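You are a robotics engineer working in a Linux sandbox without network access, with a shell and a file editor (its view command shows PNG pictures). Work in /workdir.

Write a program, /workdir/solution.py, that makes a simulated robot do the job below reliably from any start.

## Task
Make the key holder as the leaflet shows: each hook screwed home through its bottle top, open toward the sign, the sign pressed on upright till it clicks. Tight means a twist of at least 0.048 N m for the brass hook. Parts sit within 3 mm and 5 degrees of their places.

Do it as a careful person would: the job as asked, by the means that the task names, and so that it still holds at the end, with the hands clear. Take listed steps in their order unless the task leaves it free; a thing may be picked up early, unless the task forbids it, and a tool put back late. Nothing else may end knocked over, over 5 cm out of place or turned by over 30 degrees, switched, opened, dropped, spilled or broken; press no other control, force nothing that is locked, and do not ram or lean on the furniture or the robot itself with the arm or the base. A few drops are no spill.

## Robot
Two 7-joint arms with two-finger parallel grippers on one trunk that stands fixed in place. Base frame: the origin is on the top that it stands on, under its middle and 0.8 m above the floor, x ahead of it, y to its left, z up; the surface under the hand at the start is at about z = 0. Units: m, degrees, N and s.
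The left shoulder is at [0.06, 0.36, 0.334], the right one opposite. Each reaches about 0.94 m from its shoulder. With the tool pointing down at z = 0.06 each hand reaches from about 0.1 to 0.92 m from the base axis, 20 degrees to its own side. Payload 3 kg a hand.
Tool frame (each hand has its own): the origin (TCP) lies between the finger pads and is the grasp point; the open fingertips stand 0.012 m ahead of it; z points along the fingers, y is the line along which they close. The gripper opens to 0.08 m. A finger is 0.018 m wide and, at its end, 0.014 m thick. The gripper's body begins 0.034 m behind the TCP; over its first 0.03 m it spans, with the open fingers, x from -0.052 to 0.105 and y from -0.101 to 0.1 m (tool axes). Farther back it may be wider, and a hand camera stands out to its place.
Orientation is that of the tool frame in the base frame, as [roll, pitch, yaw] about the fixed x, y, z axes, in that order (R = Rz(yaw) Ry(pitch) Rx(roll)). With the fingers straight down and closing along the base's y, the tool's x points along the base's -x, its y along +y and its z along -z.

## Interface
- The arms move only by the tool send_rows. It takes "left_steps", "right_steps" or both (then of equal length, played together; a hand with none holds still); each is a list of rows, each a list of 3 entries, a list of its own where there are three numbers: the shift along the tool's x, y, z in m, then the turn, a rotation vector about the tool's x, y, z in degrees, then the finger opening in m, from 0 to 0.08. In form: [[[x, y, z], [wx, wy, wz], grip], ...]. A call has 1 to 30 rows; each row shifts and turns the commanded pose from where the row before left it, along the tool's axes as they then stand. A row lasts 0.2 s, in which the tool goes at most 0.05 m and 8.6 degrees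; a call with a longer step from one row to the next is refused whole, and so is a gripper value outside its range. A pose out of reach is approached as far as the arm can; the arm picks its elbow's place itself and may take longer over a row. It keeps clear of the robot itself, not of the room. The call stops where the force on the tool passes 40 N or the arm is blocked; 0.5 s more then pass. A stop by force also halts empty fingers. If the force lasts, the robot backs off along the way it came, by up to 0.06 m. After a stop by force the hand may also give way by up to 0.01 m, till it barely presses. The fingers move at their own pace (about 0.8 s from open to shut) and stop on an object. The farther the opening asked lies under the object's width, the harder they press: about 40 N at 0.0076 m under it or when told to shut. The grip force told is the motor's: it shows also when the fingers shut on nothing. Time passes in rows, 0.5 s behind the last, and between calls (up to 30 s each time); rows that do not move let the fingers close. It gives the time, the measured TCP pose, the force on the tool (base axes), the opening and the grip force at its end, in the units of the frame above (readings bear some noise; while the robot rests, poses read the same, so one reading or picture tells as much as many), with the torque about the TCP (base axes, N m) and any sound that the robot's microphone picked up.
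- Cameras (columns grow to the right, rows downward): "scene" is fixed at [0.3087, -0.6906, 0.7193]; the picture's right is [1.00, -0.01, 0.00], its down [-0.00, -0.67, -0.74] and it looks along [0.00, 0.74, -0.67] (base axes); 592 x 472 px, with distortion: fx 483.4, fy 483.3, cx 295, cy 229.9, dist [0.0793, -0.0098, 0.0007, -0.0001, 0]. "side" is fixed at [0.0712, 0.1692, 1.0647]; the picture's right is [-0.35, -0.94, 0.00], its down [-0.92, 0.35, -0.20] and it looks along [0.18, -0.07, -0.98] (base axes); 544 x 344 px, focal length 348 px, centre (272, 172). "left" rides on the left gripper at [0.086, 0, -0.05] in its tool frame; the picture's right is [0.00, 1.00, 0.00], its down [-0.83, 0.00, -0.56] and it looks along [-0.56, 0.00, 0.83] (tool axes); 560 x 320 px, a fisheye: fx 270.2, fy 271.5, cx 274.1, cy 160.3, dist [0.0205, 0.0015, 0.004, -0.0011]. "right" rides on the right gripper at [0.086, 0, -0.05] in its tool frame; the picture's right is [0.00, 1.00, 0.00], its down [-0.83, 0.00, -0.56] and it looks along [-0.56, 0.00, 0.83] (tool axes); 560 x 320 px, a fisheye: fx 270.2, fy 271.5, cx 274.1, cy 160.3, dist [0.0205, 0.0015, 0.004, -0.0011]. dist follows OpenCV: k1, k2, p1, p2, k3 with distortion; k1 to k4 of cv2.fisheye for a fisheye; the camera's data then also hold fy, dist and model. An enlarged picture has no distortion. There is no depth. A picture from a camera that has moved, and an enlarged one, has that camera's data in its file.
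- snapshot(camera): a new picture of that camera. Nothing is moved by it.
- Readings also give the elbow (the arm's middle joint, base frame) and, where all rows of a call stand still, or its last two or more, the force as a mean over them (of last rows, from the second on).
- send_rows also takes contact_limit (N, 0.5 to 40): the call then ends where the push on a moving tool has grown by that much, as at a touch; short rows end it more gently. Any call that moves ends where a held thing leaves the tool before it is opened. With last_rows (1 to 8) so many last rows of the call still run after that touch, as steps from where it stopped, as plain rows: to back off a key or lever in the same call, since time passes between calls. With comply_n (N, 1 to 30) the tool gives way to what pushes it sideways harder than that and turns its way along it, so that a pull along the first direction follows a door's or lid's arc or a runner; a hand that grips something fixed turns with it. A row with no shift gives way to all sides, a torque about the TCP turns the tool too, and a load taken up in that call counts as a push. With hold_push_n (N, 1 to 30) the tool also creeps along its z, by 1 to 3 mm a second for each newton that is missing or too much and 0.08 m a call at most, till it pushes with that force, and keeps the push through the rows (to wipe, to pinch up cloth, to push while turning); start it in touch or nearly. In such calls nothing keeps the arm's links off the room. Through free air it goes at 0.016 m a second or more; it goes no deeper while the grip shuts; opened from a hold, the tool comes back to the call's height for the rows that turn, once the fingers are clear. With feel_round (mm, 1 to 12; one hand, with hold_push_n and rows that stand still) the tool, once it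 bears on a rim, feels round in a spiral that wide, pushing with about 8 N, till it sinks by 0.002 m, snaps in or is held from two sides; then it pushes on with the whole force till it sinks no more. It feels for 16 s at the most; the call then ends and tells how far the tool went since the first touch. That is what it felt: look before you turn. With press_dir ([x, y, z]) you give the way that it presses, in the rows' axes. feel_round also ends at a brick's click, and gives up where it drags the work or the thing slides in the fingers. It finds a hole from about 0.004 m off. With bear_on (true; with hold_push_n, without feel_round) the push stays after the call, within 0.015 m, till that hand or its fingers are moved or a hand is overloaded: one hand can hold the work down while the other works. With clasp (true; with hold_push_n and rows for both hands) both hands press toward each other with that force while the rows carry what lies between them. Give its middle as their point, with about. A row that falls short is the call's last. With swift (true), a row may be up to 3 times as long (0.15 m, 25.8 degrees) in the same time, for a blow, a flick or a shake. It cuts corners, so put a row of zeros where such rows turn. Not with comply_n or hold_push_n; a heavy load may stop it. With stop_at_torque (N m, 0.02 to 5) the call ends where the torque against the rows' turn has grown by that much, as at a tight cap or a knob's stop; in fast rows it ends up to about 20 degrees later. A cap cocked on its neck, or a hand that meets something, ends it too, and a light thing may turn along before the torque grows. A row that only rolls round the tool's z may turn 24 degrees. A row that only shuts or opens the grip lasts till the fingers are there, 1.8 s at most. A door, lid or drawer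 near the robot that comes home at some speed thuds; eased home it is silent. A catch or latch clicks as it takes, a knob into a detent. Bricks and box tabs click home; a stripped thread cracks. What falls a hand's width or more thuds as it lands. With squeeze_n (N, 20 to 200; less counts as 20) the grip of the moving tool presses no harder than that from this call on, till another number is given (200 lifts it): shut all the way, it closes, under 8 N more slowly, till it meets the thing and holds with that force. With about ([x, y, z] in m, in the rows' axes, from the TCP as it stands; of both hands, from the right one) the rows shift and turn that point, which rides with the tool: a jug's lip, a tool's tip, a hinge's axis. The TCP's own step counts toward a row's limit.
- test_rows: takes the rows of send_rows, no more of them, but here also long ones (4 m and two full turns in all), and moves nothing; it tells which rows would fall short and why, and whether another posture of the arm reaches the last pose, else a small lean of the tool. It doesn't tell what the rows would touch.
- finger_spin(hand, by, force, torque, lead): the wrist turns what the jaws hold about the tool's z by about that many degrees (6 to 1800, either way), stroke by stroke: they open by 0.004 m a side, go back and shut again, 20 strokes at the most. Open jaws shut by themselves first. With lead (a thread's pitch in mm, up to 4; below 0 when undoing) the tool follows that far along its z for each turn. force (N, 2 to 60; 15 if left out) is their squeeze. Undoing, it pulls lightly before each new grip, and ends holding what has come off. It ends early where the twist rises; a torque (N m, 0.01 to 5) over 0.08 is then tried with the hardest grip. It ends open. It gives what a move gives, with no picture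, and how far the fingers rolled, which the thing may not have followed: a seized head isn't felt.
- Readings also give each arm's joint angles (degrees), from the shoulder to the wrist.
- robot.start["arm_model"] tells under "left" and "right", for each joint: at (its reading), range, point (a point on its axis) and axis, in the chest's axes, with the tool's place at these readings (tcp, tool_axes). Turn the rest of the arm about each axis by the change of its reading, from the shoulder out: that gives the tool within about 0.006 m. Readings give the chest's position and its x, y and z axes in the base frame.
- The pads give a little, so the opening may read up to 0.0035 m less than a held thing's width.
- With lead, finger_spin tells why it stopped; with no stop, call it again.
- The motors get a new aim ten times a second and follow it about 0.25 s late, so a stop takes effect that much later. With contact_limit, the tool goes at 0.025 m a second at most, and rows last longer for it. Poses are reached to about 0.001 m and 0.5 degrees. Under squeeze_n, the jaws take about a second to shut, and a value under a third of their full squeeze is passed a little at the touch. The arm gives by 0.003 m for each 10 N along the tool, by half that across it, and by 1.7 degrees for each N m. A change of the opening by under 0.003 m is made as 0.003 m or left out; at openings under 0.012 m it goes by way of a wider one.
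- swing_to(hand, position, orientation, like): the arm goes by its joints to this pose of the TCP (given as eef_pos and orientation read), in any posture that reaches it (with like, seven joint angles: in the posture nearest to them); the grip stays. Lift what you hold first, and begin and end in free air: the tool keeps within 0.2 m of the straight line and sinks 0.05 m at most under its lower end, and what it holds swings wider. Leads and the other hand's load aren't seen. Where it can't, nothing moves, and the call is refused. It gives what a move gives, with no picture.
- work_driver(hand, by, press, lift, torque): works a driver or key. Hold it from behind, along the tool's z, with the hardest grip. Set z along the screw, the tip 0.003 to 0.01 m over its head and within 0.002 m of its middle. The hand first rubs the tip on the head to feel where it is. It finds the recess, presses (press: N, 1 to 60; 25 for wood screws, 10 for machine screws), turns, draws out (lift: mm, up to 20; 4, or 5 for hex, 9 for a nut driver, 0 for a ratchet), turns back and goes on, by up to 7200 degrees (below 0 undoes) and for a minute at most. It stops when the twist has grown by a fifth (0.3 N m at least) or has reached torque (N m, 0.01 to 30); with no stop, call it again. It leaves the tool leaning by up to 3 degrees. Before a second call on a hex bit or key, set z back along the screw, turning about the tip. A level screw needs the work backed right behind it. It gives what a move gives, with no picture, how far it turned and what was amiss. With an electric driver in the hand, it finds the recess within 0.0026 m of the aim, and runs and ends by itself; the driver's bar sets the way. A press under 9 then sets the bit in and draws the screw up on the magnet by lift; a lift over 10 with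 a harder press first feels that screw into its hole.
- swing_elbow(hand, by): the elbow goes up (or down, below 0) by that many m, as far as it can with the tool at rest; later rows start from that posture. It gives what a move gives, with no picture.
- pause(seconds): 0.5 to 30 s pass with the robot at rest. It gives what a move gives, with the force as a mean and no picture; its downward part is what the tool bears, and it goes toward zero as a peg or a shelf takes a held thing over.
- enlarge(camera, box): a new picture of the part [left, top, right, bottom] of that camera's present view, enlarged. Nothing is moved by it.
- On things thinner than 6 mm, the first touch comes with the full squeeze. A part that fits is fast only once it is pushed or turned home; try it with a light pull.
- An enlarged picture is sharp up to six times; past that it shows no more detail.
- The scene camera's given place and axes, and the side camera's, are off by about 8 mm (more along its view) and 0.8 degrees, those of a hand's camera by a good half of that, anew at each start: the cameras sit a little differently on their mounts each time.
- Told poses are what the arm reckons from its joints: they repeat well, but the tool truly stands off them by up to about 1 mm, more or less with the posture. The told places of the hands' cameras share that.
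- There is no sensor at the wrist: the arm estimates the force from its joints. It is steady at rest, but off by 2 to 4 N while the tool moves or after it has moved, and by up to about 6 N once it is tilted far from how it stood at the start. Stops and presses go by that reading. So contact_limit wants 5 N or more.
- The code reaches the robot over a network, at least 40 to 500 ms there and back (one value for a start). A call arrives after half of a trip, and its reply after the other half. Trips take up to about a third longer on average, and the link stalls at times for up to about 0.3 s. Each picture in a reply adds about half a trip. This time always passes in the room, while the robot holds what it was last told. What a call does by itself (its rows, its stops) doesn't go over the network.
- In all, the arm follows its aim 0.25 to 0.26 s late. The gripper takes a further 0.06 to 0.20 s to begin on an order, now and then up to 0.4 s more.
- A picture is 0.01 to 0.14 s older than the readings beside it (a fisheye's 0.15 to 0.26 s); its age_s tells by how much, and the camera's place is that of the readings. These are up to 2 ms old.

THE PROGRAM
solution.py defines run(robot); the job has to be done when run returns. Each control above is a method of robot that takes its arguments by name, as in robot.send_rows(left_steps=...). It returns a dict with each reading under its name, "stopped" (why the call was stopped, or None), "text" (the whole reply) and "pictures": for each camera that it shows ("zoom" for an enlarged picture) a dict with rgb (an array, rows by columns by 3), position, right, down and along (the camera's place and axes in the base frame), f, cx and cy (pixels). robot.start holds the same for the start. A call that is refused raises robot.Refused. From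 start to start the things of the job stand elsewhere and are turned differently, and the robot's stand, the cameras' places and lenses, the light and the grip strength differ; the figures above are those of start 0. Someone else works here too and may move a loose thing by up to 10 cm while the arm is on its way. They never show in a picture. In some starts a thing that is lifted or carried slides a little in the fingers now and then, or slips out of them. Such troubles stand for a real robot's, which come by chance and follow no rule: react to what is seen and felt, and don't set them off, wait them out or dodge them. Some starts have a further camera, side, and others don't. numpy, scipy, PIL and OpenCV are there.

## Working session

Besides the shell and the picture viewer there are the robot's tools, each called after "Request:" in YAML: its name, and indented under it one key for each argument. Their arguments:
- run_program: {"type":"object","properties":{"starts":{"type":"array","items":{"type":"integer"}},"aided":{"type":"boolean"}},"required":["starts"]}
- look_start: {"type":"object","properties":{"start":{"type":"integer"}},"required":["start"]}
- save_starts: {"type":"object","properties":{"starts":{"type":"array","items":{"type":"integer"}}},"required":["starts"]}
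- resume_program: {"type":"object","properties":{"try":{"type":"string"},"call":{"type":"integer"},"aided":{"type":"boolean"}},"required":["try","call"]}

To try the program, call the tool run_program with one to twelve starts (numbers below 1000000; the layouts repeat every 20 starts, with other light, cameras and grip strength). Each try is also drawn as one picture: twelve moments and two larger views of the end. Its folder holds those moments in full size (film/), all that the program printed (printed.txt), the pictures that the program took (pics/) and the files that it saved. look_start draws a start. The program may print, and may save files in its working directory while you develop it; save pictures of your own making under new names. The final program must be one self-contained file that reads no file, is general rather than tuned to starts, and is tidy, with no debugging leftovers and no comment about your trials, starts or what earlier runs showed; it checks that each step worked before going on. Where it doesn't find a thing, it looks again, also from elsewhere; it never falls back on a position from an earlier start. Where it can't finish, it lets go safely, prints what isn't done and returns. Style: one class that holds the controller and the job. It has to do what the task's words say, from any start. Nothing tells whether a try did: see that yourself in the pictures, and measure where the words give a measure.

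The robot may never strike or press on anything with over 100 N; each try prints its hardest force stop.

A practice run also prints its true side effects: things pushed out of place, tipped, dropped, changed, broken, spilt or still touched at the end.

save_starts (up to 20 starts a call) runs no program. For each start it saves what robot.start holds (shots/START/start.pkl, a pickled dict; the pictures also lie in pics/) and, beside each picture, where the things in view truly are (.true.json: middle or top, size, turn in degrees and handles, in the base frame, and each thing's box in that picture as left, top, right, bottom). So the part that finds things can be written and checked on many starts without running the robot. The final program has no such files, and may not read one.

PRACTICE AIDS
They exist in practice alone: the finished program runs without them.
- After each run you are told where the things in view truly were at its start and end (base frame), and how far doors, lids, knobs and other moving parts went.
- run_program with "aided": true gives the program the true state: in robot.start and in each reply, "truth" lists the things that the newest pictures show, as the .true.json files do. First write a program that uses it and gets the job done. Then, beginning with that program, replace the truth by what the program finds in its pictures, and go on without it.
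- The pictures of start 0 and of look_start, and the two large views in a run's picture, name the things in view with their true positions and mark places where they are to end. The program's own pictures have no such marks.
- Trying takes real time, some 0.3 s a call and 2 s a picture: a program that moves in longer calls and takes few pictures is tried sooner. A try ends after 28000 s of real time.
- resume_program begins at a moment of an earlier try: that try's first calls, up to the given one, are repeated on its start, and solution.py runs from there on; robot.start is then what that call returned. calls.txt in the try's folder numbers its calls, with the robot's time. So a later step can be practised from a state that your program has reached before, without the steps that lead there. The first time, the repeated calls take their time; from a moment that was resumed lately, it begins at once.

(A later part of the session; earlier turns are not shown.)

```bash
cd /workdir && cat src/c_camera.py
```

```text
    # ---- Cameras ----

    @staticmethod
    def told_camera(picture):
        pose = np.eye(4)
        pose[:3, :3] = Rotation.from_matrix(np.c_[picture['right'], picture['down'], picture['along']]).as_matrix()
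        pose[:3, 3] = picture['position']
        return pose

    def project(self, picture, points):
        x, y, z = np.moveaxis(self.carry(np.linalg.inv(picture['eye']), points), -1, 0)
        if picture.get('model') == 'fisheye':
            aside = np.maximum(np.hypot(x, y), 1e-9)
            angle = np.arctan2(aside, z)
            scale = angle * (1 + sum(k * angle ** (2 * n + 2) for n, k in enumerate(picture['dist']))) / aside
        else:
            scale = 1 / np.maximum(z, 1e-3)
        return np.stack([picture['cx'] + picture['f'] * scale * x,
                         picture['cy'] + picture.get('fy', picture['f']) * scale * y], -1)

    @staticmethod
    def sight(picture, pixel):
        """The direction in which a pixel of an enlarged picture looks."""
        ray = picture['eye'][:3, :3] @ (pixel[0] - picture['cx'], pixel[1] - picture['cy'], picture['f'])
        return ray / np.linalg.norm(ray)

    def at_height(self, picture, pixel, height):
        eye, ray = picture['eye'][:3, 3], self.sight(picture, pixel)
        return eye + ray * (height - eye[2]) / ray[2]

    @staticmethod
    def pixels_per_metre(picture, point):
        return picture['f'] / np.linalg.norm(point - picture['eye'][:3, 3])

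    @staticmethod
    def sample(image, pixels):
        pixels = np.asarray(pixels, np.float32)
        return cv2.remap(image, pixels[..., 0], pixels[..., 1], cv2.INTER_LINEAR)

    def photo(self, points=None):
        """A picture of the working hand's camera: all its view, or the part round some points, enlarged."""
        hand = self.hand
        if points is None:
            reply = self.robot.snapshot(camera=hand)
            picture = reply['pictures'][hand]
        else:
            eye = self.measured(hand) @ self.mount[hand] @ self.mount_error[hand]
            pixels = self.project({**self.lens[hand], 'eye': eye}, points)
            limit = np.array(self.lens[hand]['rgb'].shape[1::-1]) - 1
            side = np.clip(np.ptp(pixels, axis=0).max(), 70, limit.min())
            corner = np.clip((pixels.min(0) + pixels.max(0) - side) / 2, 0, limit - side)
            reply = self.robot.enlarge(camera=hand, box=[int(edge) for edge in (*corner, *(corner + side))])
            picture = reply['pictures']['zoom']
        self.reading.update(reply)
        return {**picture, 'eye': self.told_camera(picture) @ self.mount_error[hand], 'tool': self.measured(hand)}

    def viewpoint(self, hand, target, distance, heading, lean):
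        """The pose of the tool from which its camera looks straight at a target."""
        tool = self.downward((0, 0, 0), heading, lean)
        tool[:3, 3] = target - self.carry(tool @ self.mount[hand], (0, 0, distance))
        return tool

    def plan_view(self, picture, frame, size, step):
        """What a picture shows of a frame's xy plane, true to scale, and the place of each of its cells."""
        xs, ys = (np.arange(-round(side / 2 / step), round(side / 2 / step) + 1) * step for side in size)
        places = self.carry(frame, np.stack([*np.meshgrid(xs, ys), np.zeros((len(ys), len(xs)))], -1))
        shrink = self.pixels_per_metre(picture, frame[:3, 3]) * step
        image = cv2.GaussianBlur(picture['rgb'], (0, 0), shrink / 2) if shrink > 1.5 else picture['rgb']
        return self.sample(image, self.project(picture, places)), places

    def likeness(self, rgb, tint, leniency=0.0):
        """From 0 to 1, how well each pixel has a colour."""
        hue, leeway, least = tint
        hsv = cv2.cvtColor(rgb.astype(np.float32) / 255, cv2.COLOR_RGB2HSV)
        leeway = leeway * (1 + leniency) * (0.6 + 0.8 * hsv[..., 1])
        return (np.clip(1.5 - np.abs(self.wrapped(hsv[..., 0] - hue)) / leeway, 0, 1)
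                * np.clip((hsv[..., 1] - least * (1 - leniency / 2)) / 0.15 + 0.5, 0, 1)
                * np.clip(hsv[..., 2] / 0.05 - 1, 0, 1)).astype(np.float32)

    @staticmethod
    def contrast(picture):
        """The picture in colours in which shading counts less than a change of hue."""
        lab = cv2.cvtColor(picture['rgb'].astype(np.float32) / 255, cv2.COLOR_RGB2Lab)
        return lab * np.float32((0.6, 1, 1))

    def find_hole(self, picture, point, radius, leeway, tint):
        """The pixel of a hole with the tint all round it, within leeway of where a point shows. Else None."""
        scale = self.pixels_per_metre(picture, point)
        zoom = 4 / (radius * scale)
        half = int(leeway * scale * zoom) + 10
        steps = np.arange(-half, half + 1) / zoom
        pixels = self.project(picture, point) + np.stack(np.meshgrid(steps, steps), -1)
        image = cv2.GaussianBlur(picture['rgb'], (0, 0), 0.5 / zoom) if zoom < 0.7 else picture['rgb']
        patch = self.sample(image, pixels).astype(np.float32)
        smooth = cv2.GaussianBlur(patch, (0, 0), 1.5)
        around = np.array([np.roll(smooth, np.round(shift[1::-1]).astype(int), (0, 1))
                           for shift in self.ring(8.5, count=12)])
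        brighter = np.maximum(np.linalg.norm(around, axis=3), np.linalg.norm(smooth, axis=2))
        score = np.min(np.linalg.norm(around - smooth, axis=3) / (brighter + 1), 0)
        score *= np.mean([self.likeness(shifted, tint, 1.0) for shifted in around], 0)
        row, column = np.add(np.unravel_index(score[9:-9, 9:-9].argmax(), score[9:-9, 9:-9].shape), 9)
        if score[row, column] < 0.15:
            return None
        near, rim = np.s_[row - 7:row + 8, column - 7:column + 8], np.median(around[:, row, column], 0)
        inward = smooth[row, column] - rim
        weights = np.clip(2 * (patch[near] - rim) @ inward / (inward @ inward + 1e-6) - 0.4, 1e-6, 1)[..., None]
        return (pixels[near] * weights).sum((0, 1)) / weights.sum()

    # ---- Fitting outlines to pictures ----

    @staticmethod
    def closed(corners):
        return np.stack([corners, np.roll(corners, -1, 0)], 1)

    @staticmethod
    def dotted(pieces):
        """Points along the straight pieces of an outline, with its direction at each."""
        lengths = np.linalg.norm(pieces[:, 1] - pieces[:, 0], axis=1)
        counts = np.ceil(lengths / (2 * MM)).astype(int)
        shares = np.concatenate([(np.arange(count) + 0.5) / count for count in counts])[:, None]
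        first, last = np.repeat(pieces, counts, 0).transpose(1, 0, 2)
        return first + (last - first) * shares, (last - first) / np.repeat(lengths, counts)[:, None]

    def silhouette(self, picture, pose, profile, count=48):
        """The outline, in its own frame, of a turned part with a profile of (radius, height)."""
        points = np.vstack([self.ring(radius, height, count) for radius, height in profile])
        pixels = self.project(picture, self.carry(pose, points)).astype(np.float32)
        return self.closed(points[cv2.convexHull(pixels, returnPoints=False)[:, 0]])

    def in_view(self, picture, points):
        """Which points lie inside the picture and clear of the fingers in it."""
        pixels = self.project(picture, points)
        size = picture['rgb'].shape[1::-1]
        covered = np.zeros(size[::-1], np.uint8)
        half = self.width() / 2 - MM
        for side in (1, -1):
            for solid in ((-0.0095, 0.0095, half, half + 0.017, -0.008, FINGERTIP + MM),
                          (-0.011, 0.011, half + 0.002, half + 0.028, -0.034, -0.006)):
                corners = self.project(picture, self.carry(picture['tool'], self.filled(solid, 1) * (1, side, 1)))
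                cv2.fillConvexPoly(covered, cv2.convexHull(corners.astype(np.int32)), 1)
        inside = np.clip(pixels, 3, np.subtract(size, 4))
        return np.all(inside == pixels, -1) & (covered[inside[..., 1].astype(int), inside[..., 0].astype(int)] == 0)

    def edges(self, picture, image, points, tangents, reach):
        """Across the outline at each point, the strongest edge within reach: its pixel, normal and strength."""
        pixels = self.project(picture, points)
        along = self.project(picture, points + 0.1 * MM * tangents) - pixels
        along /= np.linalg.norm(along, axis=1, keepdims=True) + 1e-9
        normals = along[:, ::-1] * (1, -1)
        offsets = np.arange(-np.ceil(2 * reach) - 2, np.ceil(2 * reach) + 3) / 2
        across = pixels[:, None] + offsets[:, None] * normals[:, None]
        profiles = np.mean([self.sample(image, across + slide * along[:, None]) for slide in (-1.5, 0, 1.5)], 0)
        slopes = np.linalg.norm(profiles[:, 2:] - profiles[:, :-2], axis=2)
        best = (slopes * (1 - 0.4 * (offsets[1:-1] / offsets[-1]) ** 2))[:, 1:-1].argmax(1) + 1
        before, peak, after = (slopes[np.arange(len(best)), best + shift] for shift in (-1, 0, 1))
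        between = np.clip((after - before) / (2 * np.maximum(2 * peak - before - after, 1e-6)), -1, 1)
        return pixels + (offsets[best + 1] + between / 2)[:, None] * normals, normals, peak

    def fit(self, picture, guess, outline, slack, reaches, start=None):
        """The pose at which a part's outline lies on the picture's edges, and the share of it that does.

        Slack tells how far the pose may be off the guess: in mm along its axes and in degrees about them.
        """
        image = cv2.GaussianBlur(self.contrast(picture), (0, 0), 0.8)
        step = self.between(guess, guess if start is None else start)
        change, slack = np.r_[step[:3, 3] / MM, self.turn_of(step)], np.array(slack, float)
        scale = self.pixels_per_metre(picture, guess[:3, 3]) * MM
        noise = max(0.12 * scale, 0.35)

        def placed(change):
            return guess @ self.pose(change[:3] * MM, change[3:])

        for reach in reaches:
            points, tangents = self.dotted(outline(placed(change)))
            seen = self.in_view(picture, self.carry(placed(change), points))
            if seen.sum() < 0.3 * len(seen):
                return guess, 0.0
            points, tangents = points[seen], tangents[seen] @ placed(change)[:3, :3].T
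            found, normals, strength = self.edges(picture, image, self.carry(placed(change), points), tangents,
                                                  reach * scale)
            trust = np.clip(strength / np.median(strength), 0, 1) * 20 / len(points)

            def misses(change):
                return np.sum((self.project(picture, self.carry(placed(change), points)) - found) * normals, 1) / noise

            for _ in range(3):
                miss = misses(change)
                slopes = np.array([(misses(change + nudge) - miss) / 0.01 for nudge in 0.01 * np.eye(6)])
                weighted = slopes * trust / (1 + (miss / max(1.5, reach * scale / noise / 3)) ** 2)
                change = change - np.linalg.solve(weighted @ slopes.T + np.diag(slack ** -2),
                                                  weighted @ miss + change / slack ** 2)
        return placed(change), np.mean((np.abs(misses(change)) < 2) & (strength > 0.7))

    def best_of(self, picture, poses, points, tangents, walls):
        """Of many poses, the one that puts most of an outline on edges; a point counts where its wall shows."""
        scale = self.pixels_per_metre(picture, poses[0, :3, 3]) * MM
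        image = cv2.GaussianBlur(self.contrast(picture), (0, 0), 0.45 * scale)
        axes = poses[:, :3, :3].transpose(0, 2, 1)
        places = points @ axes + poses[:, None, :3, 3]
        pixels = self.project(picture, places)
        along = self.project(picture, places + MM * tangents @ axes) - pixels
        along /= np.linalg.norm(along, axis=2, keepdims=True) + 1e-9
        down, right = (self.sample(slope, pixels) * scale for slope in np.gradient(image, axis=(0, 1)))
        strength = np.linalg.norm(right * along[..., 1:] - down * along[..., :1], axis=2)
        shown = np.sum((walls @ axes) * (picture['eye'][:3, 3] - places), 2) > 0
        return poses[np.argmax(np.sum(shown * strength / (strength + 6), 1) / (shown.sum(1) + 4))]

    def top_outline(self, picture, pose, sunk):
        """The outline of a top and its hole; of one that may be sunk in a seat, without its foot."""
        outer = self.silhouette(picture, pose, TOP_PROFILE)
        if sunk:
            outer = outer[outer[..., 2].min(1) > TOP_HEIGHT / 2]
        return np.vstack([outer, self.closed(self.ring(TOP_HOLE, TOP_HEIGHT, 16))])

    def fit_top(self, picture, colour, guess, leeway, tilts, slack, sunk=False):
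        """The pose of a top in an enlarged picture: first by its hole, then by its outline. None if it isn't there."""
        face = self.carry(guess, (0, 0, TOP_HEIGHT))
        hole = self.find_hole(picture, face, TOP_HOLE, leeway, TOPS[colour])
        if hole is None:
            return None
        eye, ray = picture['eye'][:3, 3], self.sight(picture, hole)
        faces = eye + np.outer(np.linalg.norm(face - eye) + np.linspace(-leeway, leeway, 9), ray)
        turns = self.filled((-tilts, tilts, -tilts, tilts, 0, 0), 6)
        turns = np.array([guess @ self.pose(turn=turn) for turn in turns if np.linalg.norm(turn) <= tilts + 4])
        poses = np.repeat(turns, len(faces), 0)
        poses[:, :3, 3] = np.tile(faces, (len(turns), 1)) - TOP_HEIGHT * poses[:, :3, 2]
        circle = self.ring(1.0, count=32)
        rims = np.vstack([self.ring(*TOP_PROFILE[2], 32), self.ring(*TOP_PROFILE[0], 32)])
        start = self.best_of(picture, poses, rims, np.tile(np.cross(UP, circle), (2, 1)),
                             np.vstack([np.tile(UP, (32, 1)), circle * (not sunk)]))
        pose, share = self.fit(picture, guess, lambda pose: self.top_outline(picture, pose, sunk), slack,
                               (1.3, 0.9, 0.6, 0.45), start)
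        return pose if share > 0.6 else None

    def fit_seat(self, picture, colour):
        """The frame of a seat's floor from an enlarged picture, or None if it doesn't show."""
        guess = self.seat(colour)
        hole = self.find_hole(picture, guess[:3, 3], PILOT_RADIUS, 0.005, TEAL)
        if hole is None:
            return None
        guess[:3, 3] = self.at_height(picture, hole, guess[2, 3])
        outline = np.vstack([self.closed(self.ring(PILOT_RADIUS, 0.0, 24)),
                             self.closed(self.ring(SEAT_RADIUS, PLAQUE[5] - SEAT_FLOOR))])
        return self.fit(picture, guess, lambda pose: outline, (1, 1, 0.5, 0.05, 0.05, 0.01), (0.5, 0.35, 0.3))[0]

    def fit_pegs(self, picture):
        """The frame in which the sign lies on the plaque, from the two pegs in a picture. None if one doesn't show."""
        guess, places = self.sign_place(), []
        for side in (1, -1):
            foot = guess @ self.pose((side * PEG_Y, 0, 0))
            view, cells = self.plan_view(picture, self.raised(foot, 0.004), (0.026, 0.026), 0.25 * MM)
            lab = self.contrast({'rgb': view})
            brown = cv2.filter2D(lab[..., 1] - np.median(lab[..., 1]), -1, self.disc(17))[26:-26, 26:-26]
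            if brown.max() < 8:
                return None
            start = foot.copy()
            start[:2, 3] = cells[26:-26, 26:-26].reshape(-1, 3)[brown.argmax(), :2]
            pose, share = self.fit(picture, start, lambda pose: self.silhouette(picture, pose, PEG_PROFILE),
                                   (2, 2, 0.05, 0.05, 0.05, 0.01), (1.2, 0.8, 0.5))
            if share < 0.5:
                return None
            places.append(pose[:3, 3])
        eye, along = picture['eye'][:3, 3], places[0] - places[1]
        stretch = 2 * PEG_Y / np.linalg.norm(along)
        if abs(stretch - 1) > 0.03:
            return None
        return self.pose(eye + (np.mean(places, 0) - eye) * stretch, np.degrees(np.arctan2(along[1], along[0])) * UP)

    @staticmethod
    def disc(radius):
        rows, columns = np.ogrid[-radius:radius + 1, -radius:radius + 1]
        inside = (np.hypot(rows, columns) <= radius).astype(np.float32)
        return inside / inside.sum()

    def drawing(self, outlines, heading, half, step):
        """Filled outlines, turned by a heading, on a square of cells about their origin."""
        canvas = np.zeros((8 * half + 4,) * 2, np.uint8)
        turned = self.pose(turn=heading * UP)[:2, :2]
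        for outline in outlines:
            cv2.fillPoly(canvas, [np.round(outline @ turned.T * 4 / step + 4 * half + 1.5).astype(np.int32)], 255)
        return cv2.resize(canvas, (2 * half + 1,) * 2, interpolation=cv2.INTER_AREA).astype(np.float32) / 255

    def sign_outline(self):
        face = self.filled(SIGN[:4] + (SIGN[5],) * 2, 1)[[0, 1, 3, 2]]
        return np.vstack([self.closed(face)] + [self.closed(np.c_[letter, np.full(len(letter), SIGN[5])])
                                                for letter in LETTERS])

    def find_word(self, picture, guess):
        """The pose, in the plane of a guess and near it, at which the sign's word shows. None if it doesn't."""
        step, best, pose = 0.5 * MM, 0.55, None
        view, cells = self.plan_view(picture, guess @ self.pose((0, 0, SIGN[5])), (0.08, 0.08), step)
        for heading in np.add.outer((0, 180), np.arange(-12, 13, 4)).ravel():
            word = self.drawing(LETTERS, heading, 50, step)[22:-22]
            match = cv2.matchTemplate(-view[..., 1].astype(np.float32), word, cv2.TM_CCOEFF_NORMED)
            row, column = np.unravel_index(match.argmax(), match.shape)
            if match.max() > best:
                best, pose = match.max(), guess @ self.pose(turn=heading * UP)
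                pose[:3, 3] = cells[row + 28, column + 50] - SIGN[5] * guess[:3, 2]
        return pose

    def fit_sign(self, picture, guesses, slack):
        """The pose of the sign: first by its word, near one of the guesses, then by all its edges. Else None."""
        outline, best, pose = self.sign_outline(), 0.6, None
        for guess in guesses:
            start = self.find_word(picture, guess) if best < 0.88 else None
            if start is not None:
                fitted, share = self.fit(picture, start, lambda pose: outline, slack, (1.5, 1.2, 1.0, 0.8, 0.6))
                if share > best:
                    best, pose = share + 0.03, fitted
        return pose

    def hook_outline(self, picture, pose):
        """The edges of a hook, in its own frame, that the wire itself doesn't hide from the camera."""
        eye = self.carry(np.linalg.inv(pose), picture['eye'][:3, 3])
        wire = np.vstack([np.linspace(first, last, int(np.linalg.norm(last - first) / (2 * MM)) + 1, endpoint=False)
                          for first, last in zip(WIRE, WIRE[1:])] + [WIRE[-1:]])
        pieces = self.closed(wire)[:-1]
        aside = np.cross(pieces[:, 1] - pieces[:, 0], pieces[:, 0] - eye)[:, None]
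        aside *= WIRE_RADIUS / (np.linalg.norm(aside, axis=2, keepdims=True) + 1e-12)
        thread = self.silhouette(picture, pose, THREAD_PROFILE, 8)
        pieces = np.vstack([pieces + aside, pieces - aside, self.silhouette(picture, pose, COLLAR_PROFILE, 24),
                            thread[thread[..., 2].min(1) < THREAD_PROFILE[0][1]]])
        rays = pieces.mean(1) - eye
        lengths = np.linalg.norm(rays, axis=1, keepdims=True)
        along = rays / lengths @ (wire - eye).T
        hidden = (along < lengths - 3 * MM) & (np.sum((wire - eye) ** 2, 1) - along ** 2 < (0.8 * WIRE_RADIUS) ** 2)
        return pieces[~hidden.any(1)]

    def fit_hook(self, picture, guess, moves, slack, sunk=False):
        """The pose of a hook: first the likeliest moves from the guess, then each by all its edges. Else None."""
        def outline(pose):
            pieces = self.hook_outline(picture, pose)
            return pieces[pieces[..., 2].min(1) > THREAD_PROFILE[0][1] + MM] if sunk else pieces

        points, tangents = self.dotted(outline(guess))
        toward = self.carry(np.linalg.inv(guess), picture['eye'][:3, 3]) - points
        poses = np.array([guess @ self.pose(move[:3] * MM, move[3:]) for move in moves])
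        starts = [self.best_of(picture, batch, points, tangents, toward) for batch in np.array_split(poses, 15)]
        pose, share = max((self.fit(picture, guess, outline, slack, (1.0, 0.8, 0.6, 0.45), start) for start in starts),
                          key=lambda fitted: fitted[1])
        return pose if share > 0.45 else None

    def brass_lines(self, name, picture, point):
        """From 0 to 1, how much each pixel round a point looks like brass wire that is no other hook's."""
        scale = self.pixels_per_metre(picture, point) * MM
        behind = cv2.medianBlur(picture['rgb'], 2 * int(6 * scale) + 1)
        thin = self.contrast(picture) - self.contrast({'rgb': behind})
        tinted = np.linalg.norm(thin, axis=2) * self.likeness(picture['rgb'], BRASS)
        lines = np.tanh(np.maximum(thin[..., 2] - 2, tinted) / 12)
        for other, pose in self.parts.items():
            if other.endswith('hook') and other != name:
                wire = self.project(picture, self.carry(pose, WIRE)).astype(np.int32)
                cv2.polylines(lines, [wire], False, 0.0, int(7 * scale))
        return lines, scale

    def trace_hook(self, name, pictures, poses, spread):
        """Breeds poses of a hook toward the one whose wire lies on brass in all pictures. Returns it and its score.

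        Spread tells how far the poses may be off, in mm.
        """
        wire = self.dotted(self.closed(np.vstack([WIRE, HOOK_TIP]))[:-1])[0][::2]
        middle, chance = wire.mean(0), np.random.default_rng(0)
        views = [(picture, *self.brass_lines(name, picture, poses[:, :3, 3].mean(0))) for picture in pictures]
        for stride in np.geomspace(spread, 0.25, 22):
            points = wire @ poses[:, :3, :3].transpose(0, 2, 1) + poses[:, None, :3, 3]
            found = [self.sample(cv2.GaussianBlur(lines, (0, 0), (0.9 + 0.35 * stride) * scale),
                                 self.project(picture, points)) for picture, lines, scale in views]
            facing = np.max([np.abs(poses[:, :3, 1] @ picture['eye'][:3, 2]) for picture in pictures], 0)
            scores = np.mean(np.sqrt(np.maximum(found, 0)), (0, 2)) * facing ** (0.03 + 0.05 * stride)
            best = poses[np.argsort(-scores)[:int(12 + 25 * stride)]]
            moves = np.tile(np.eye(4), (3000, 1, 1))
            sizes = stride * chance.uniform(0.2, 1, (3000, 1))
            moves[:, :3, :3] = Rotation.from_rotvec(3 * sizes * chance.normal(size=(3000, 3)), degrees=True).as_matrix()
            moves[:, :3, 3] = middle - moves[:, :3, :3] @ middle + sizes * MM * chance.normal(size=(3000, 3))
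            poses = np.vstack([best, best[chance.integers(len(best), size=3000)] @ moves])
        return poses[0], scores.max()

    def lying_hooks(self, name, picture):
        """Poses of a flat hook, turned every way, for each place round the board at which a picture shows brass."""
        frame = self.plaque @ self.pose((0, 0, 0.025))
        lines, scale = self.brass_lines(name, picture, frame[:3, 3])
        lines = cv2.GaussianBlur(lines, (0, 0), 1.5 * scale)
        view, cells = self.plan_view({**picture, 'rgb': lines}, frame, (0.42, 0.8), 2 * MM)
        view[~self.in_view(picture, cells) | (view < cv2.dilate(view, np.ones((3, 3))))] = 0
        places = cells.reshape(-1, 3)[np.argsort(-view.ravel())[:400]]
        turns = np.array([self.pose(turn=heading * UP) @ self.pose(turn=(side, 0, 0))
                          for heading in range(0, 360, 10) for side in (90, -90)])
        poses = np.tile(turns, (len(places), 1, 1))
        poses[:, :3, 3] = np.repeat(places, len(turns), 0) - poses[:, :3, :3] @ WIRE[-4]
        return poses
```

```bash
cd /workdir && cat src/d_find.py src/g_run.py; cat dev/tools.py; cat tmp/t20.py
```

```text
    # ---- Finding the work ----

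    def seat(self, colour):
        return self.plaque @ self.pose((SEAT_X, (2 - list(TOPS).index(colour)) * SEAT_PITCH, SEAT_FLOOR))

    def sign_place(self):
        return self.plaque @ self.pose((SIGN_X, 0, PLAQUE[5]), -90 * UP)

    def place_of(self, name):
        return self.seat(name) if name in TOPS else self.sign_place()

    def loose(self):
        return [name for name in (*TOPS, 'sign') if name not in self.done]

    @staticmethod
    def title(name):
        return name + ' top' if name in TOPS else name

    def spot_plaque(self, picture):
        """The frame of the plaque, if a picture shows all of it."""
        step = 2 * MM
        view, cells = self.plan_view(picture, self.pose((0.4, 0, PLAQUE[5])), (0.7, 1.4), step)
        teal = cv2.morphologyEx((self.likeness(view, TEAL) > 0.5).astype(np.uint8), cv2.MORPH_OPEN, np.ones((5, 5)))
        for blob in cv2.findContours(teal, cv2.RETR_EXTERNAL, cv2.CHAIN_APPROX_SIMPLE)[0]:
            (column, row), sides, angle = cv2.minAreaRect(blob)
            if np.allclose(np.sort(sides) * step, (2 * PLAQUE[1], 2 * PLAQUE[3]), atol=0.02):
                heading = (angle + 90 * (sides[0] > sides[1]) + 90) % 180 - 90
                return self.pose(cells[0, 0] * (1, 1, 0) + (column * step, row * step, 0), heading * UP)
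        return None

    def overview(self, hand, point):
        """A picture straight down from high over a point of the table."""
        self.use(hand)
        self.travel(self.viewpoint(hand, np.r_[point, 0.0], 0.42, 180, 34), 0.08)
        return self.photo()

    def survey(self):
        """Finds the plaque, trues up both hand cameras on it and notes where the parts lie."""
        for hand in SIDE:
            self.hand = hand
            self.move(self.raised(self.aim[hand], max(0.0, PARK_HEIGHT - self.aim[hand][2, 3])))
            self.park()
        for point in ((0.33, 0.12), (0.33, -0.05), (0.33, 0.3), (0.45, 0.0)):
            picture = self.overview('left', point)
            self.plaque = self.spot_plaque(picture)
            if self.plaque is not None:
                break
        else:
            raise RuntimeError('the plaque is nowhere in sight')
        self.parts = {colour + ' hook': self.rack_place(colour) for colour in TOPS}
        self.calibrate(picture)
        self.calibrate(self.overview('right', self.carry(self.plaque, (0.03, -0.15, 0))[:2]))
        self.parts.update({colour + ' hook': self.rack_place(colour) for colour in TOPS})
        return True

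    def calibrate(self, overview):
        """Finds how the hand's camera truly sits from views of the pilot holes, then reads its overview."""
        hand, side, pictures = self.hand, SIDE[self.hand], []
        for along, heading, lean in ((-0.03, 180, 30), (-0.07, 180, 0), (-0.03, 180 - 80 * side, 0),
                                     (-0.01, 180 - 160 * side, 0)):
            target = self.carry(self.plaque, (SEAT_X, along * side, SEAT_FLOOR))
            self.travel(self.viewpoint(hand, target, 0.23, self.heading_of(self.plaque) + heading, lean))
            pictures.append(self.photo())
        holes = np.array([self.between(self.plaque, self.seat(colour))[:3, 3] for colour in TOPS])
        plaque, change = self.plaque, np.zeros(10)

        def trued(change):
            error = self.pose(change[:3] * MM, change[3:6])
            return ([{**picture, 'eye': self.told_camera(picture) @ error} for picture in pictures], error,
                    plaque @ self.pose(change[6:9] * MM, change[9] * UP))

        def misses(change):
            views, _, frame = trued(change)
            return np.concatenate([self.project(views[view], self.carry(frame, hole)) - pixel
                                   for view, hole, pixel in seen] + [0.2 * change / (5, 5, 5, 1, 1, 1, 9, 9, 0.7, 3)])

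        for leeway in (0.013, 0.004):
            views, _, frame = trued(change)
            seen = [(view, hole, self.find_hole(views[view], point, PILOT_RADIUS, leeway, TEAL))
                    for view in range(len(views)) for hole, point in zip(holes, self.carry(frame, holes))
                    if self.in_view(views[view], point)]
            seen = [sighting for sighting in seen if sighting[2] is not None]
            change = least_squares(misses, change, loss='soft_l1', f_scale=0.4).x
        if len(seen) < 9 or np.median(np.abs(misses(change))) > 0.5:
            raise RuntimeError("the plaque's seats don't show")
        _, self.mount_error[hand], self.plaque = trued(change)
        self.notice({**overview, 'eye': self.told_camera(overview) @ self.mount_error[hand]}, self.loose())

    def resting(self, name, point, heading=0.0):
        """The pose in which a part whose middle is over a point most likely lies."""
        x, y, _ = self.carry(np.linalg.inv(self.plaque), point)
        over = np.array([x - np.clip(x, *BOARD[:2]), y - np.clip(y, *BOARD[2:4]), 0.0])
        beyond = np.linalg.norm(over)
        if 0 < beyond < 0.013 and name in TOPS:
            middle = self.pose((x, y, 0.012), 30 * np.cross(UP, over / beyond))
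            return self.plaque @ middle @ self.pose((0, 0, -TOP_HEIGHT / 2))
        on_plaque = abs(x) < PLAQUE[1] and abs(y) < PLAQUE[3]
        height = PLAQUE[5] if on_plaque else BOARD[5] if beyond < 0.005 else 0.0
        return self.plaque @ self.pose((x, y, height), (heading - self.heading_of(self.plaque)) * UP)

    def spot_top(self, view, cells, colour, step):
        """How well a plan view shows a round patch of a top's colour that stands out all round, and at which cell."""
        patch = cv2.filter2D(view.astype(np.float32), -1, self.disc(round(0.012 / step)))
        tinted = cv2.filter2D(self.likeness(view, TOPS[colour]), -1, self.disc(round(0.013 / step)))
        inside, smooth = self.contrast({'rgb': patch}), cv2.GaussianBlur(self.contrast({'rgb': view}), (0, 0), 1)
        steps = [np.linalg.norm(np.roll(smooth, np.round(shift[:2]).astype(int), (0, 1)) - inside, axis=2)
                 for shift in self.ring(0.025 / step, count=16)]
        score = tinted * self.likeness(patch, TOPS[colour]) * np.tanh(np.sort(steps, 0)[1:5].mean(0) / 25)
        return score.max(), cells.reshape(-1, 3)[score.argmax()], 0.0

    def spot_sign(self, view, cells, step):
        """How well a plan view shows a white bar with a dark word between its ends, at which cell and heading."""
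        lab, side = self.contrast({'rgb': view}), max(view.shape) + 40
        brightest = np.percentile(lab[..., 0], 99)
        best = (0.0, None, 0.0)
        for heading in range(0, 180, 6):
            turn = cv2.getRotationMatrix2D((view.shape[1] / 2, view.shape[0] / 2), heading, 1)
            turn[:, 2] += (side - np.array(view.shape[1::-1])) / 2
            turned = cv2.warpAffine(lab, turn, (side, side))

            def patch(x, y, length, width):
                mean = cv2.blur(turned, (round(length / step), round(width / step)))
                return np.roll(mean, (-round(y / step), -round(x / step)), (0, 1))

            ends = np.array([patch(x, 0, 0.03, 0.018) for x in (-0.04, 0.04)])
            around = np.array([patch(0, y, 0.1, 0.01) for y in (-0.03, 0.03)]
                              + [patch(x, 0, 0.01, 0.022) for x in (-0.075, 0.075)])
            light, word = ends[..., 0].min(0), patch(0, 0, 0.038, 0.018)[..., 0]
            score = (np.clip(2.5 * light / brightest - 1, 0, 1)
                     * np.clip(2 - np.hypot(ends[..., 1], ends[..., 2]).max(0) / 12, 0, 1)
                     * np.tanh(np.linalg.norm(around - ends.mean(0), axis=3).min(0) / 10)
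                     * np.tanh((light - word) / 8) * np.clip(5 * word / (light + 1) - 1.7, 0, 1))
            if score.max() > best[0]:
                row, column = np.unravel_index(score.argmax(), score.shape)
                shift = np.r_[cv2.invertAffineTransform(turn) @ (column, row, 1) * step, 0]
                best = (score.max(), cells[0, 0] + self.plaque[:3, :3] @ shift, heading + self.heading_of(self.plaque))
        return best

    def notice(self, picture, names):
        """Notes where a wide picture shows some parts. Returns the names of those that it shows."""
        step, height, shown = 2 * MM, 0.018, []
        view, cells = self.plan_view(picture, self.plaque @ self.pose((WATCHED_X, 0, height)), WATCHED, step)
        eye = picture['eye'][:3, 3]
        view[(np.linalg.norm(cells - eye, axis=2) > 2.4 * eye[2]) | ~self.in_view(picture, cells)] = 0
        for name in names:
            score, point, heading = (self.spot_top(view, cells, name, step) if name in TOPS
                                     else self.spot_sign(view, cells, step))
            known = self.parts.get(name)
            # A faint likeness is enough to find a lost part, but doesn't outweigh where one is known to be.
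            if score < (0.42 if known is None else 0.6):
                continue
            face = self.resting(name, point)[2, 3] + (0.008 if name in TOPS else SIGN[5])
            pose = self.resting(name, eye + (point - eye) * (eye[2] - face) / (eye[2] - point[2]), heading)
            doubt = 0.01 + 0.006 * np.linalg.norm((point - eye)[:2]) / eye[2]
            if known is None or (np.linalg.norm((pose - known)[:2, 3]) > doubt and self.in_view(picture, known[:3, 3])):
                self.parts[name] = pose
            if np.linalg.norm((pose - self.parts[name])[:2, 3]) <= doubt:
                shown.append(name)
        return shown

    def overviews(self):
        """Wide pictures from several places, one by one; after a vain look they begin at another one."""
        side = SIDE[self.hand or 'left']
        places = np.array([(0.03, 0.1), (0.03, 0.3), (0.12, 0.0), (0.03, -0.1), (0.03, -0.3), (-0.03, 0.0)])
        for x, y in np.roll(places, -len(self.vain_views), 0):
            hand = 'left' if (y or 1) * side > 0 else 'right'
            yield self.overview(hand, self.carry(self.plaque, (x, y * side, 0))[:2])

    def search(self, name):
        self.parts.pop(name, None)
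        if not any(name in self.notice(picture, self.loose()) for picture in self.overviews()):
            raise RuntimeError(f'the {self.title(name)} is nowhere in sight')

    def near_seat(self, colour, pose):
        return np.linalg.norm((pose - self.seat(colour))[:2, 3]) < 0.012

    def measure(self, name):
        """Looks closely at a part from where the hand is. Tells whether its pose is now known well."""
        before = self.parts[name]
        wide = self.photo()
        self.notice(wide, [other for other in self.loose() if other in TOPS])
        # A sighting farther off stands only if the part doesn't show where it was.
        guess = self.parts[name] if np.linalg.norm((self.parts[name] - before)[:2, 3]) < 0.025 else before
        if name in TOPS:
            picture = self.photo(self.carry(guess, self.ring(0.03, TOP_HEIGHT / 2, 8)))
            pose = self.fit_top(picture, name, guess, 0.012, 42, (20, 20, 5, 30, 30, 0.01), self.near_seat(name, guess))
        else:
            level = self.pose(guess[:3, 3] * (1, 1, 0), self.heading_of(guess) * UP)
            guesses = [guess] + [level @ self.pose(height * UP, (*tilt, 0)) for height, *tilt in SIGN_LIES]
            pose = self.fit_sign(wide, guesses, (5, 5, 3, 15, 5, 5))
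        if pose is not None:
            self.parts[name] = pose
        return pose is not None

    # ---- The job ----

    @staticmethod
    def note(trouble):
        print(f'A step went wrong: {trouble}')

    def tried(self, step, *arguments):
        """Runs a step. Tells whether it worked."""
        try:
            return step(*arguments)
        except (RuntimeError, self.robot.Refused) as trouble:
            self.note(trouble)
            return False

    def go_on_with_holder(self):
        """Where the waiting hand holds a part, parks the empty one and makes the holder the working hand."""
        if self.held_aside:
            holder = OTHER[self.hand]
            self.park()
            self.switch_to(holder)

    def put_away(self):
        """Sets the held part where it can be taken anew: a hook in the rack, another part on a free place."""
        self.go_on_with_holder()
        name, in_hand, _ = self.held
        if not name.endswith('hook'):
            self.put_down()
        elif self.tilt_of(in_hand) < 20:
            self.rack_hook()
        elif self.loop_stands_out(in_hand):
            self.hand_over()
            self.go_on_with_holder()
            self.rack_hook()
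        else:
            self.let_down()

    def let_down(self):
        """Lowers the held part onto an end of the board, as flat as the hand can, and lets go."""
        self.go_on_with_holder()
        name, in_hand, _ = self.held
        obstacles, points, ways = self.obstacles(), self.body(GAP, self.held), []
        middle = self.carry(in_hand, HOOK_TIP / 2 * name.endswith('hook'))
        for y, heading, lean in self.combinations((-0.275, 0.275), range(0, 360, 30), LEANS):
            tool = self.downward((0, 0, 0), heading, lean)
            turned, lowest = self.carry(tool, middle), self.carry(tool, points)[:, 2].min()
            tool[:3, 3] = self.carry(self.plaque, (0.03, y, BOARD[5] + 0.004)) - (*turned[:2], lowest)
            ways += [(cost + 100 * (turned[2] - lowest), hand, poses)
                     for cost, hand, poses in self.approaches(tool, points, obstacles, True) if hand == self.hand]
        way = self.first_in_reach(ways)
        if way is None:
            raise RuntimeError(f'there is no room to let go of the {self.title(name)}')
        self.travel(way[2][1])
        self.feel_to(way[2][2], 0.002, enough=0.004)
        self.let_go(self.aim[self.hand] @ in_hand)

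    def attempt(self, step, *arguments):
        """One go at a step, once the hands are free to move, empty and open. Tells whether it worked."""
        if self.cramped:
            self.tried(self.ease_out)
        for way in (self.put_away, self.put_away, self.let_down):
            if self.held or self.held_aside:
                self.tried(way)
        if self.held or self.held_aside:
            return False
        if self.hand and self.opening[self.hand] == 0:
            self.tried(self.set_opening, GAP)
        return self.tried(step, *arguments)

    def run(self):
        """Does the leaflet's steps in their order, going back to one that has come undone.

        A part that has had several goes in vain waits till the others of its step have had theirs.
        """
        steps = [(self.seat_top, list(TOPS)), (self.mount_sign, ['sign']),
                 (self.fix_hook, [colour + ' hook' for colour in TOPS])]
        goes = {name: 0 for _, names in steps for name in names}
        if any(self.attempt(self.survey) for _ in range(3)):
            while len(self.done) < len(goes):
                step, names = next((step, names) for step, names in steps if not self.done.issuperset(names))
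                name = min((name for name in names if name not in self.done), key=lambda name: goes[name] // IN_A_ROW)
                if goes[name] == GOES:
                    break
                goes[name] += 1
                if self.attempt(step, name):
                    self.done.add(name)
                    self.refusals = []
        clear = any(self.attempt(self.park) for _ in range(3))
        undone = [f'the {self.title(name)} is not in place' for name in goes if name not in self.done]
        undone += [] if clear else ['the hands are not clear']
        print('Not done: ' + '; '.join(undone) + '.' if undone else 'The key holder is made.')


def run(robot):
    KeyHolder(robot).run()
"""offline helpers: build, fake robot, drawing"""
import sys,glob,pickle,json,importlib.util,numpy as np,cv2,os
def build(dev=None,out='solution.py'):
    t=''.join(open(f).read() for f in sorted(glob.glob('/workdir/src/[a-z]_*.py')))
    if dev is not None: t+='\n\n'+dev+'\n'+open('/workdir/dev/wrap.py').read()
    open('/workdir/'+out,'w').write(t)
def module():
    build(out='tmp/main.py'); s=importlib.util.spec_from_file_location('main','/workdir/tmp/main.py'); m=importlib.util.module_from_spec(s); s.loader.exec_module(m); return m
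class Fake:
    class Refused(Exception): pass
    def __init__(s,n=0): s.start=pickle.load(open(f'/workdir/shots/{n}/start.pkl','rb'))
    def test_rows(s,**k): return {'text':'every row is in reach'}
def draw(k,pic,pose,segs,im=None,col=(255,0,255),up=1):
    if im is None: im=cv2.resize(pic['rgb'][:,:,::-1],None,fx=up,fy=up,interpolation=cv2.INTER_CUBIC)
    for a,b in segs:
        P=k.project(pic,k.carry(pose,np.linspace(a,b,max(2,int(np.linalg.norm(b-a)/0.002)))[:-1]))
        for p in (P+0.5)*up-0.5: cv2.circle(im,tuple(int(v) for v in np.round(p*16)),16,col,-1,cv2.LINE_AA,4)
    return im
def mont(ims,cols,w,out='/workdir/tmp/a.png',labels=None,flip=True):
    ims=[cv2.resize(i[::-1,::-1] if flip else i,(w,int(i.shape[0]*w/i.shape[1])),interpolation=cv2.INTER_AREA) for i in ims]
    H=max(i.shape[0] for i in ims); R=(len(ims)+cols-1)//cols; M=np.zeros((R*H,cols*w,3),np.uint8)
    for n,i in enumerate(ims):
        if labels: cv2.putText(i,labels[n],(3,14),0,0.45,(0,0,0),3); cv2.putText(i,labels[n],(3,14),0,0.45,(255,255,255),1)
        M[n//cols*H:n//cols*H+i.shape[0],n%cols*w:n%cols*w+w]=i
    cv2.imwrite(out,M)
def load(k,f):
    d=pickle.load(open(f,'rb')); p=dict(d['pic']); p['rgb']=cv2.imdecode(p.pop('png'),1); d['pic']=p
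    k.hand=d['hand']; k.reading[k.hand+'_width']=d['width']; k.plaque=d['plaque']; k.parts=dict(d['parts']); k.held=d['held']; k.done=set(d.get('done',())); return d
def show(files,cols=4,w=420):
    m=module(); k=m.KeyHolder(Fake()); ims=[];lab=[]
    for f in files:
        d=load(k,f); p=d['pic']; r=d.get('res'); im=p['rgb'][:,:,::-1].copy()
        if r is not None:
            if d['kind']=='top': im=draw(k,p,r,k.top_outline(p,r,d['args'][4] if len(d['args'])>4 else False))
            if d['kind']=='sign': im=draw(k,p,r,k.sign_outline())
            if d['kind']=='hook': im=draw(k,p,r,k.hook_outline(p,r))
            if d['kind']=='trace': im=draw(k,p,r,k.closed(np.vstack([m.WIRE,m.HOOK_TIP]))[:-1])
            if d['kind']=='seat': im=draw(k,p,r,np.vstack([k.closed(k.ring(0.016,0.004)),k.closed(k.ring(0.0019,0,16))]))
        ims.append(im); lab.append(f.split('/')[-2][4:]+' '+f.split('/')[-1][:-4])
    mont(ims,cols,w,labels=lab)
if __name__=='__main__':
    dev=sys.argv[1] if len(sys.argv)>1 else None
    if len(sys.argv)>2:
        import base64,zlib
        dev='STATE=%r\n'%base64.b64encode(zlib.compress(open('/workdir/runs/%s/s%04d.pkl'%(sys.argv[2],int(sys.argv[3])),'rb').read())).decode()+dev
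    build(dev)
import sys; sys.path.insert(0,'/workdir/dev')
import tools,json,cv2,glob,numpy as np
m=tools.module(); np.set_printoptions(suppress=True,precision=2,linewidth=200); MM=1e-3
def pic(k,f,hand):
    p=json.load(open(f[:-4]+'.json')); p['rgb']=cv2.imread(f)[:,:,::-1].copy()
    for key in('position','right','down','along'): p[key]=np.array(p[key])
    t=k.told_camera(p); p['eye']=t@k.mount_error[hand]; p['tool']=t@np.linalg.inv(k.mount[hand]); return p
def setup(run):
    k=m.KeyHolder(tools.Fake()); F=sorted(glob.glob(run+'/pics/*.png')); F=[f for f in F if '/000_' not in f]
    k.travel=lambda *a,**kw:None
    for n,hand in enumerate(('left','right')):
        k.hand=hand; S=F[5*n:5*n+5]; ov=pic(k,S[0],hand); it=iter(S[1:]); k.photo=lambda: pic(k,next(it),hand)
        if n==0: k.plaque=k.spot_plaque(ov)
        k.calibrate(ov); e=k.mount_error[hand]; print(hand,e[:3,3]/MM,k.turn_of(e),k.plaque[:3,3]/MM,k.heading_of(k.plaque))
    return k
if __name__=='__main__':
    run=sys.argv[1]; k=setup(run); k.hand='right'; k.reading['right_width']=0.0033; colour=sys.argv[2]
    in_hand=np.linalg.inv(k.hook_grip(np.eye(4),180)); ims=[]
    for n in sys.argv[3:]:
        p=pic(k,f'{run}/pics/{n}_zoom.png','right')
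        moves=k.combinations(0,0,range(-9,4,3),np.arange(-5,5.1,0.5),np.arange(-18,18.1,0.6),0)
        hook=k.fit_hook(p,p['tool']@in_hand,moves,(2,0.7,2,2,6,1.5))
        top=k.fit_top(p,colour,k.seat(colour),0.007,0,(3,3,0.3,1,1,0.01),sunk=True)
        ih=k.between(p['tool'],hook)
        print(n,'tool',p['tool'][:3,3]/MM,'in hand',ih[:3,3]/MM,k.turn_of(k.between(in_hand,ih)),'tip',k.carry(ih,m.HOOK_TIP)/MM,'top',None if top is None else top[:3,3]/MM,'seat',k.seat(colour)[:3,3]/MM)
        im=tools.draw(k,p,hook,k.hook_outline(p,hook),up=2)
        if top is not None: im=tools.draw(k,p,top,k.top_outline(p,top,True),im=im,up=2)
        ims.append(im)
    tools.mont(ims,len(ims),800)
```

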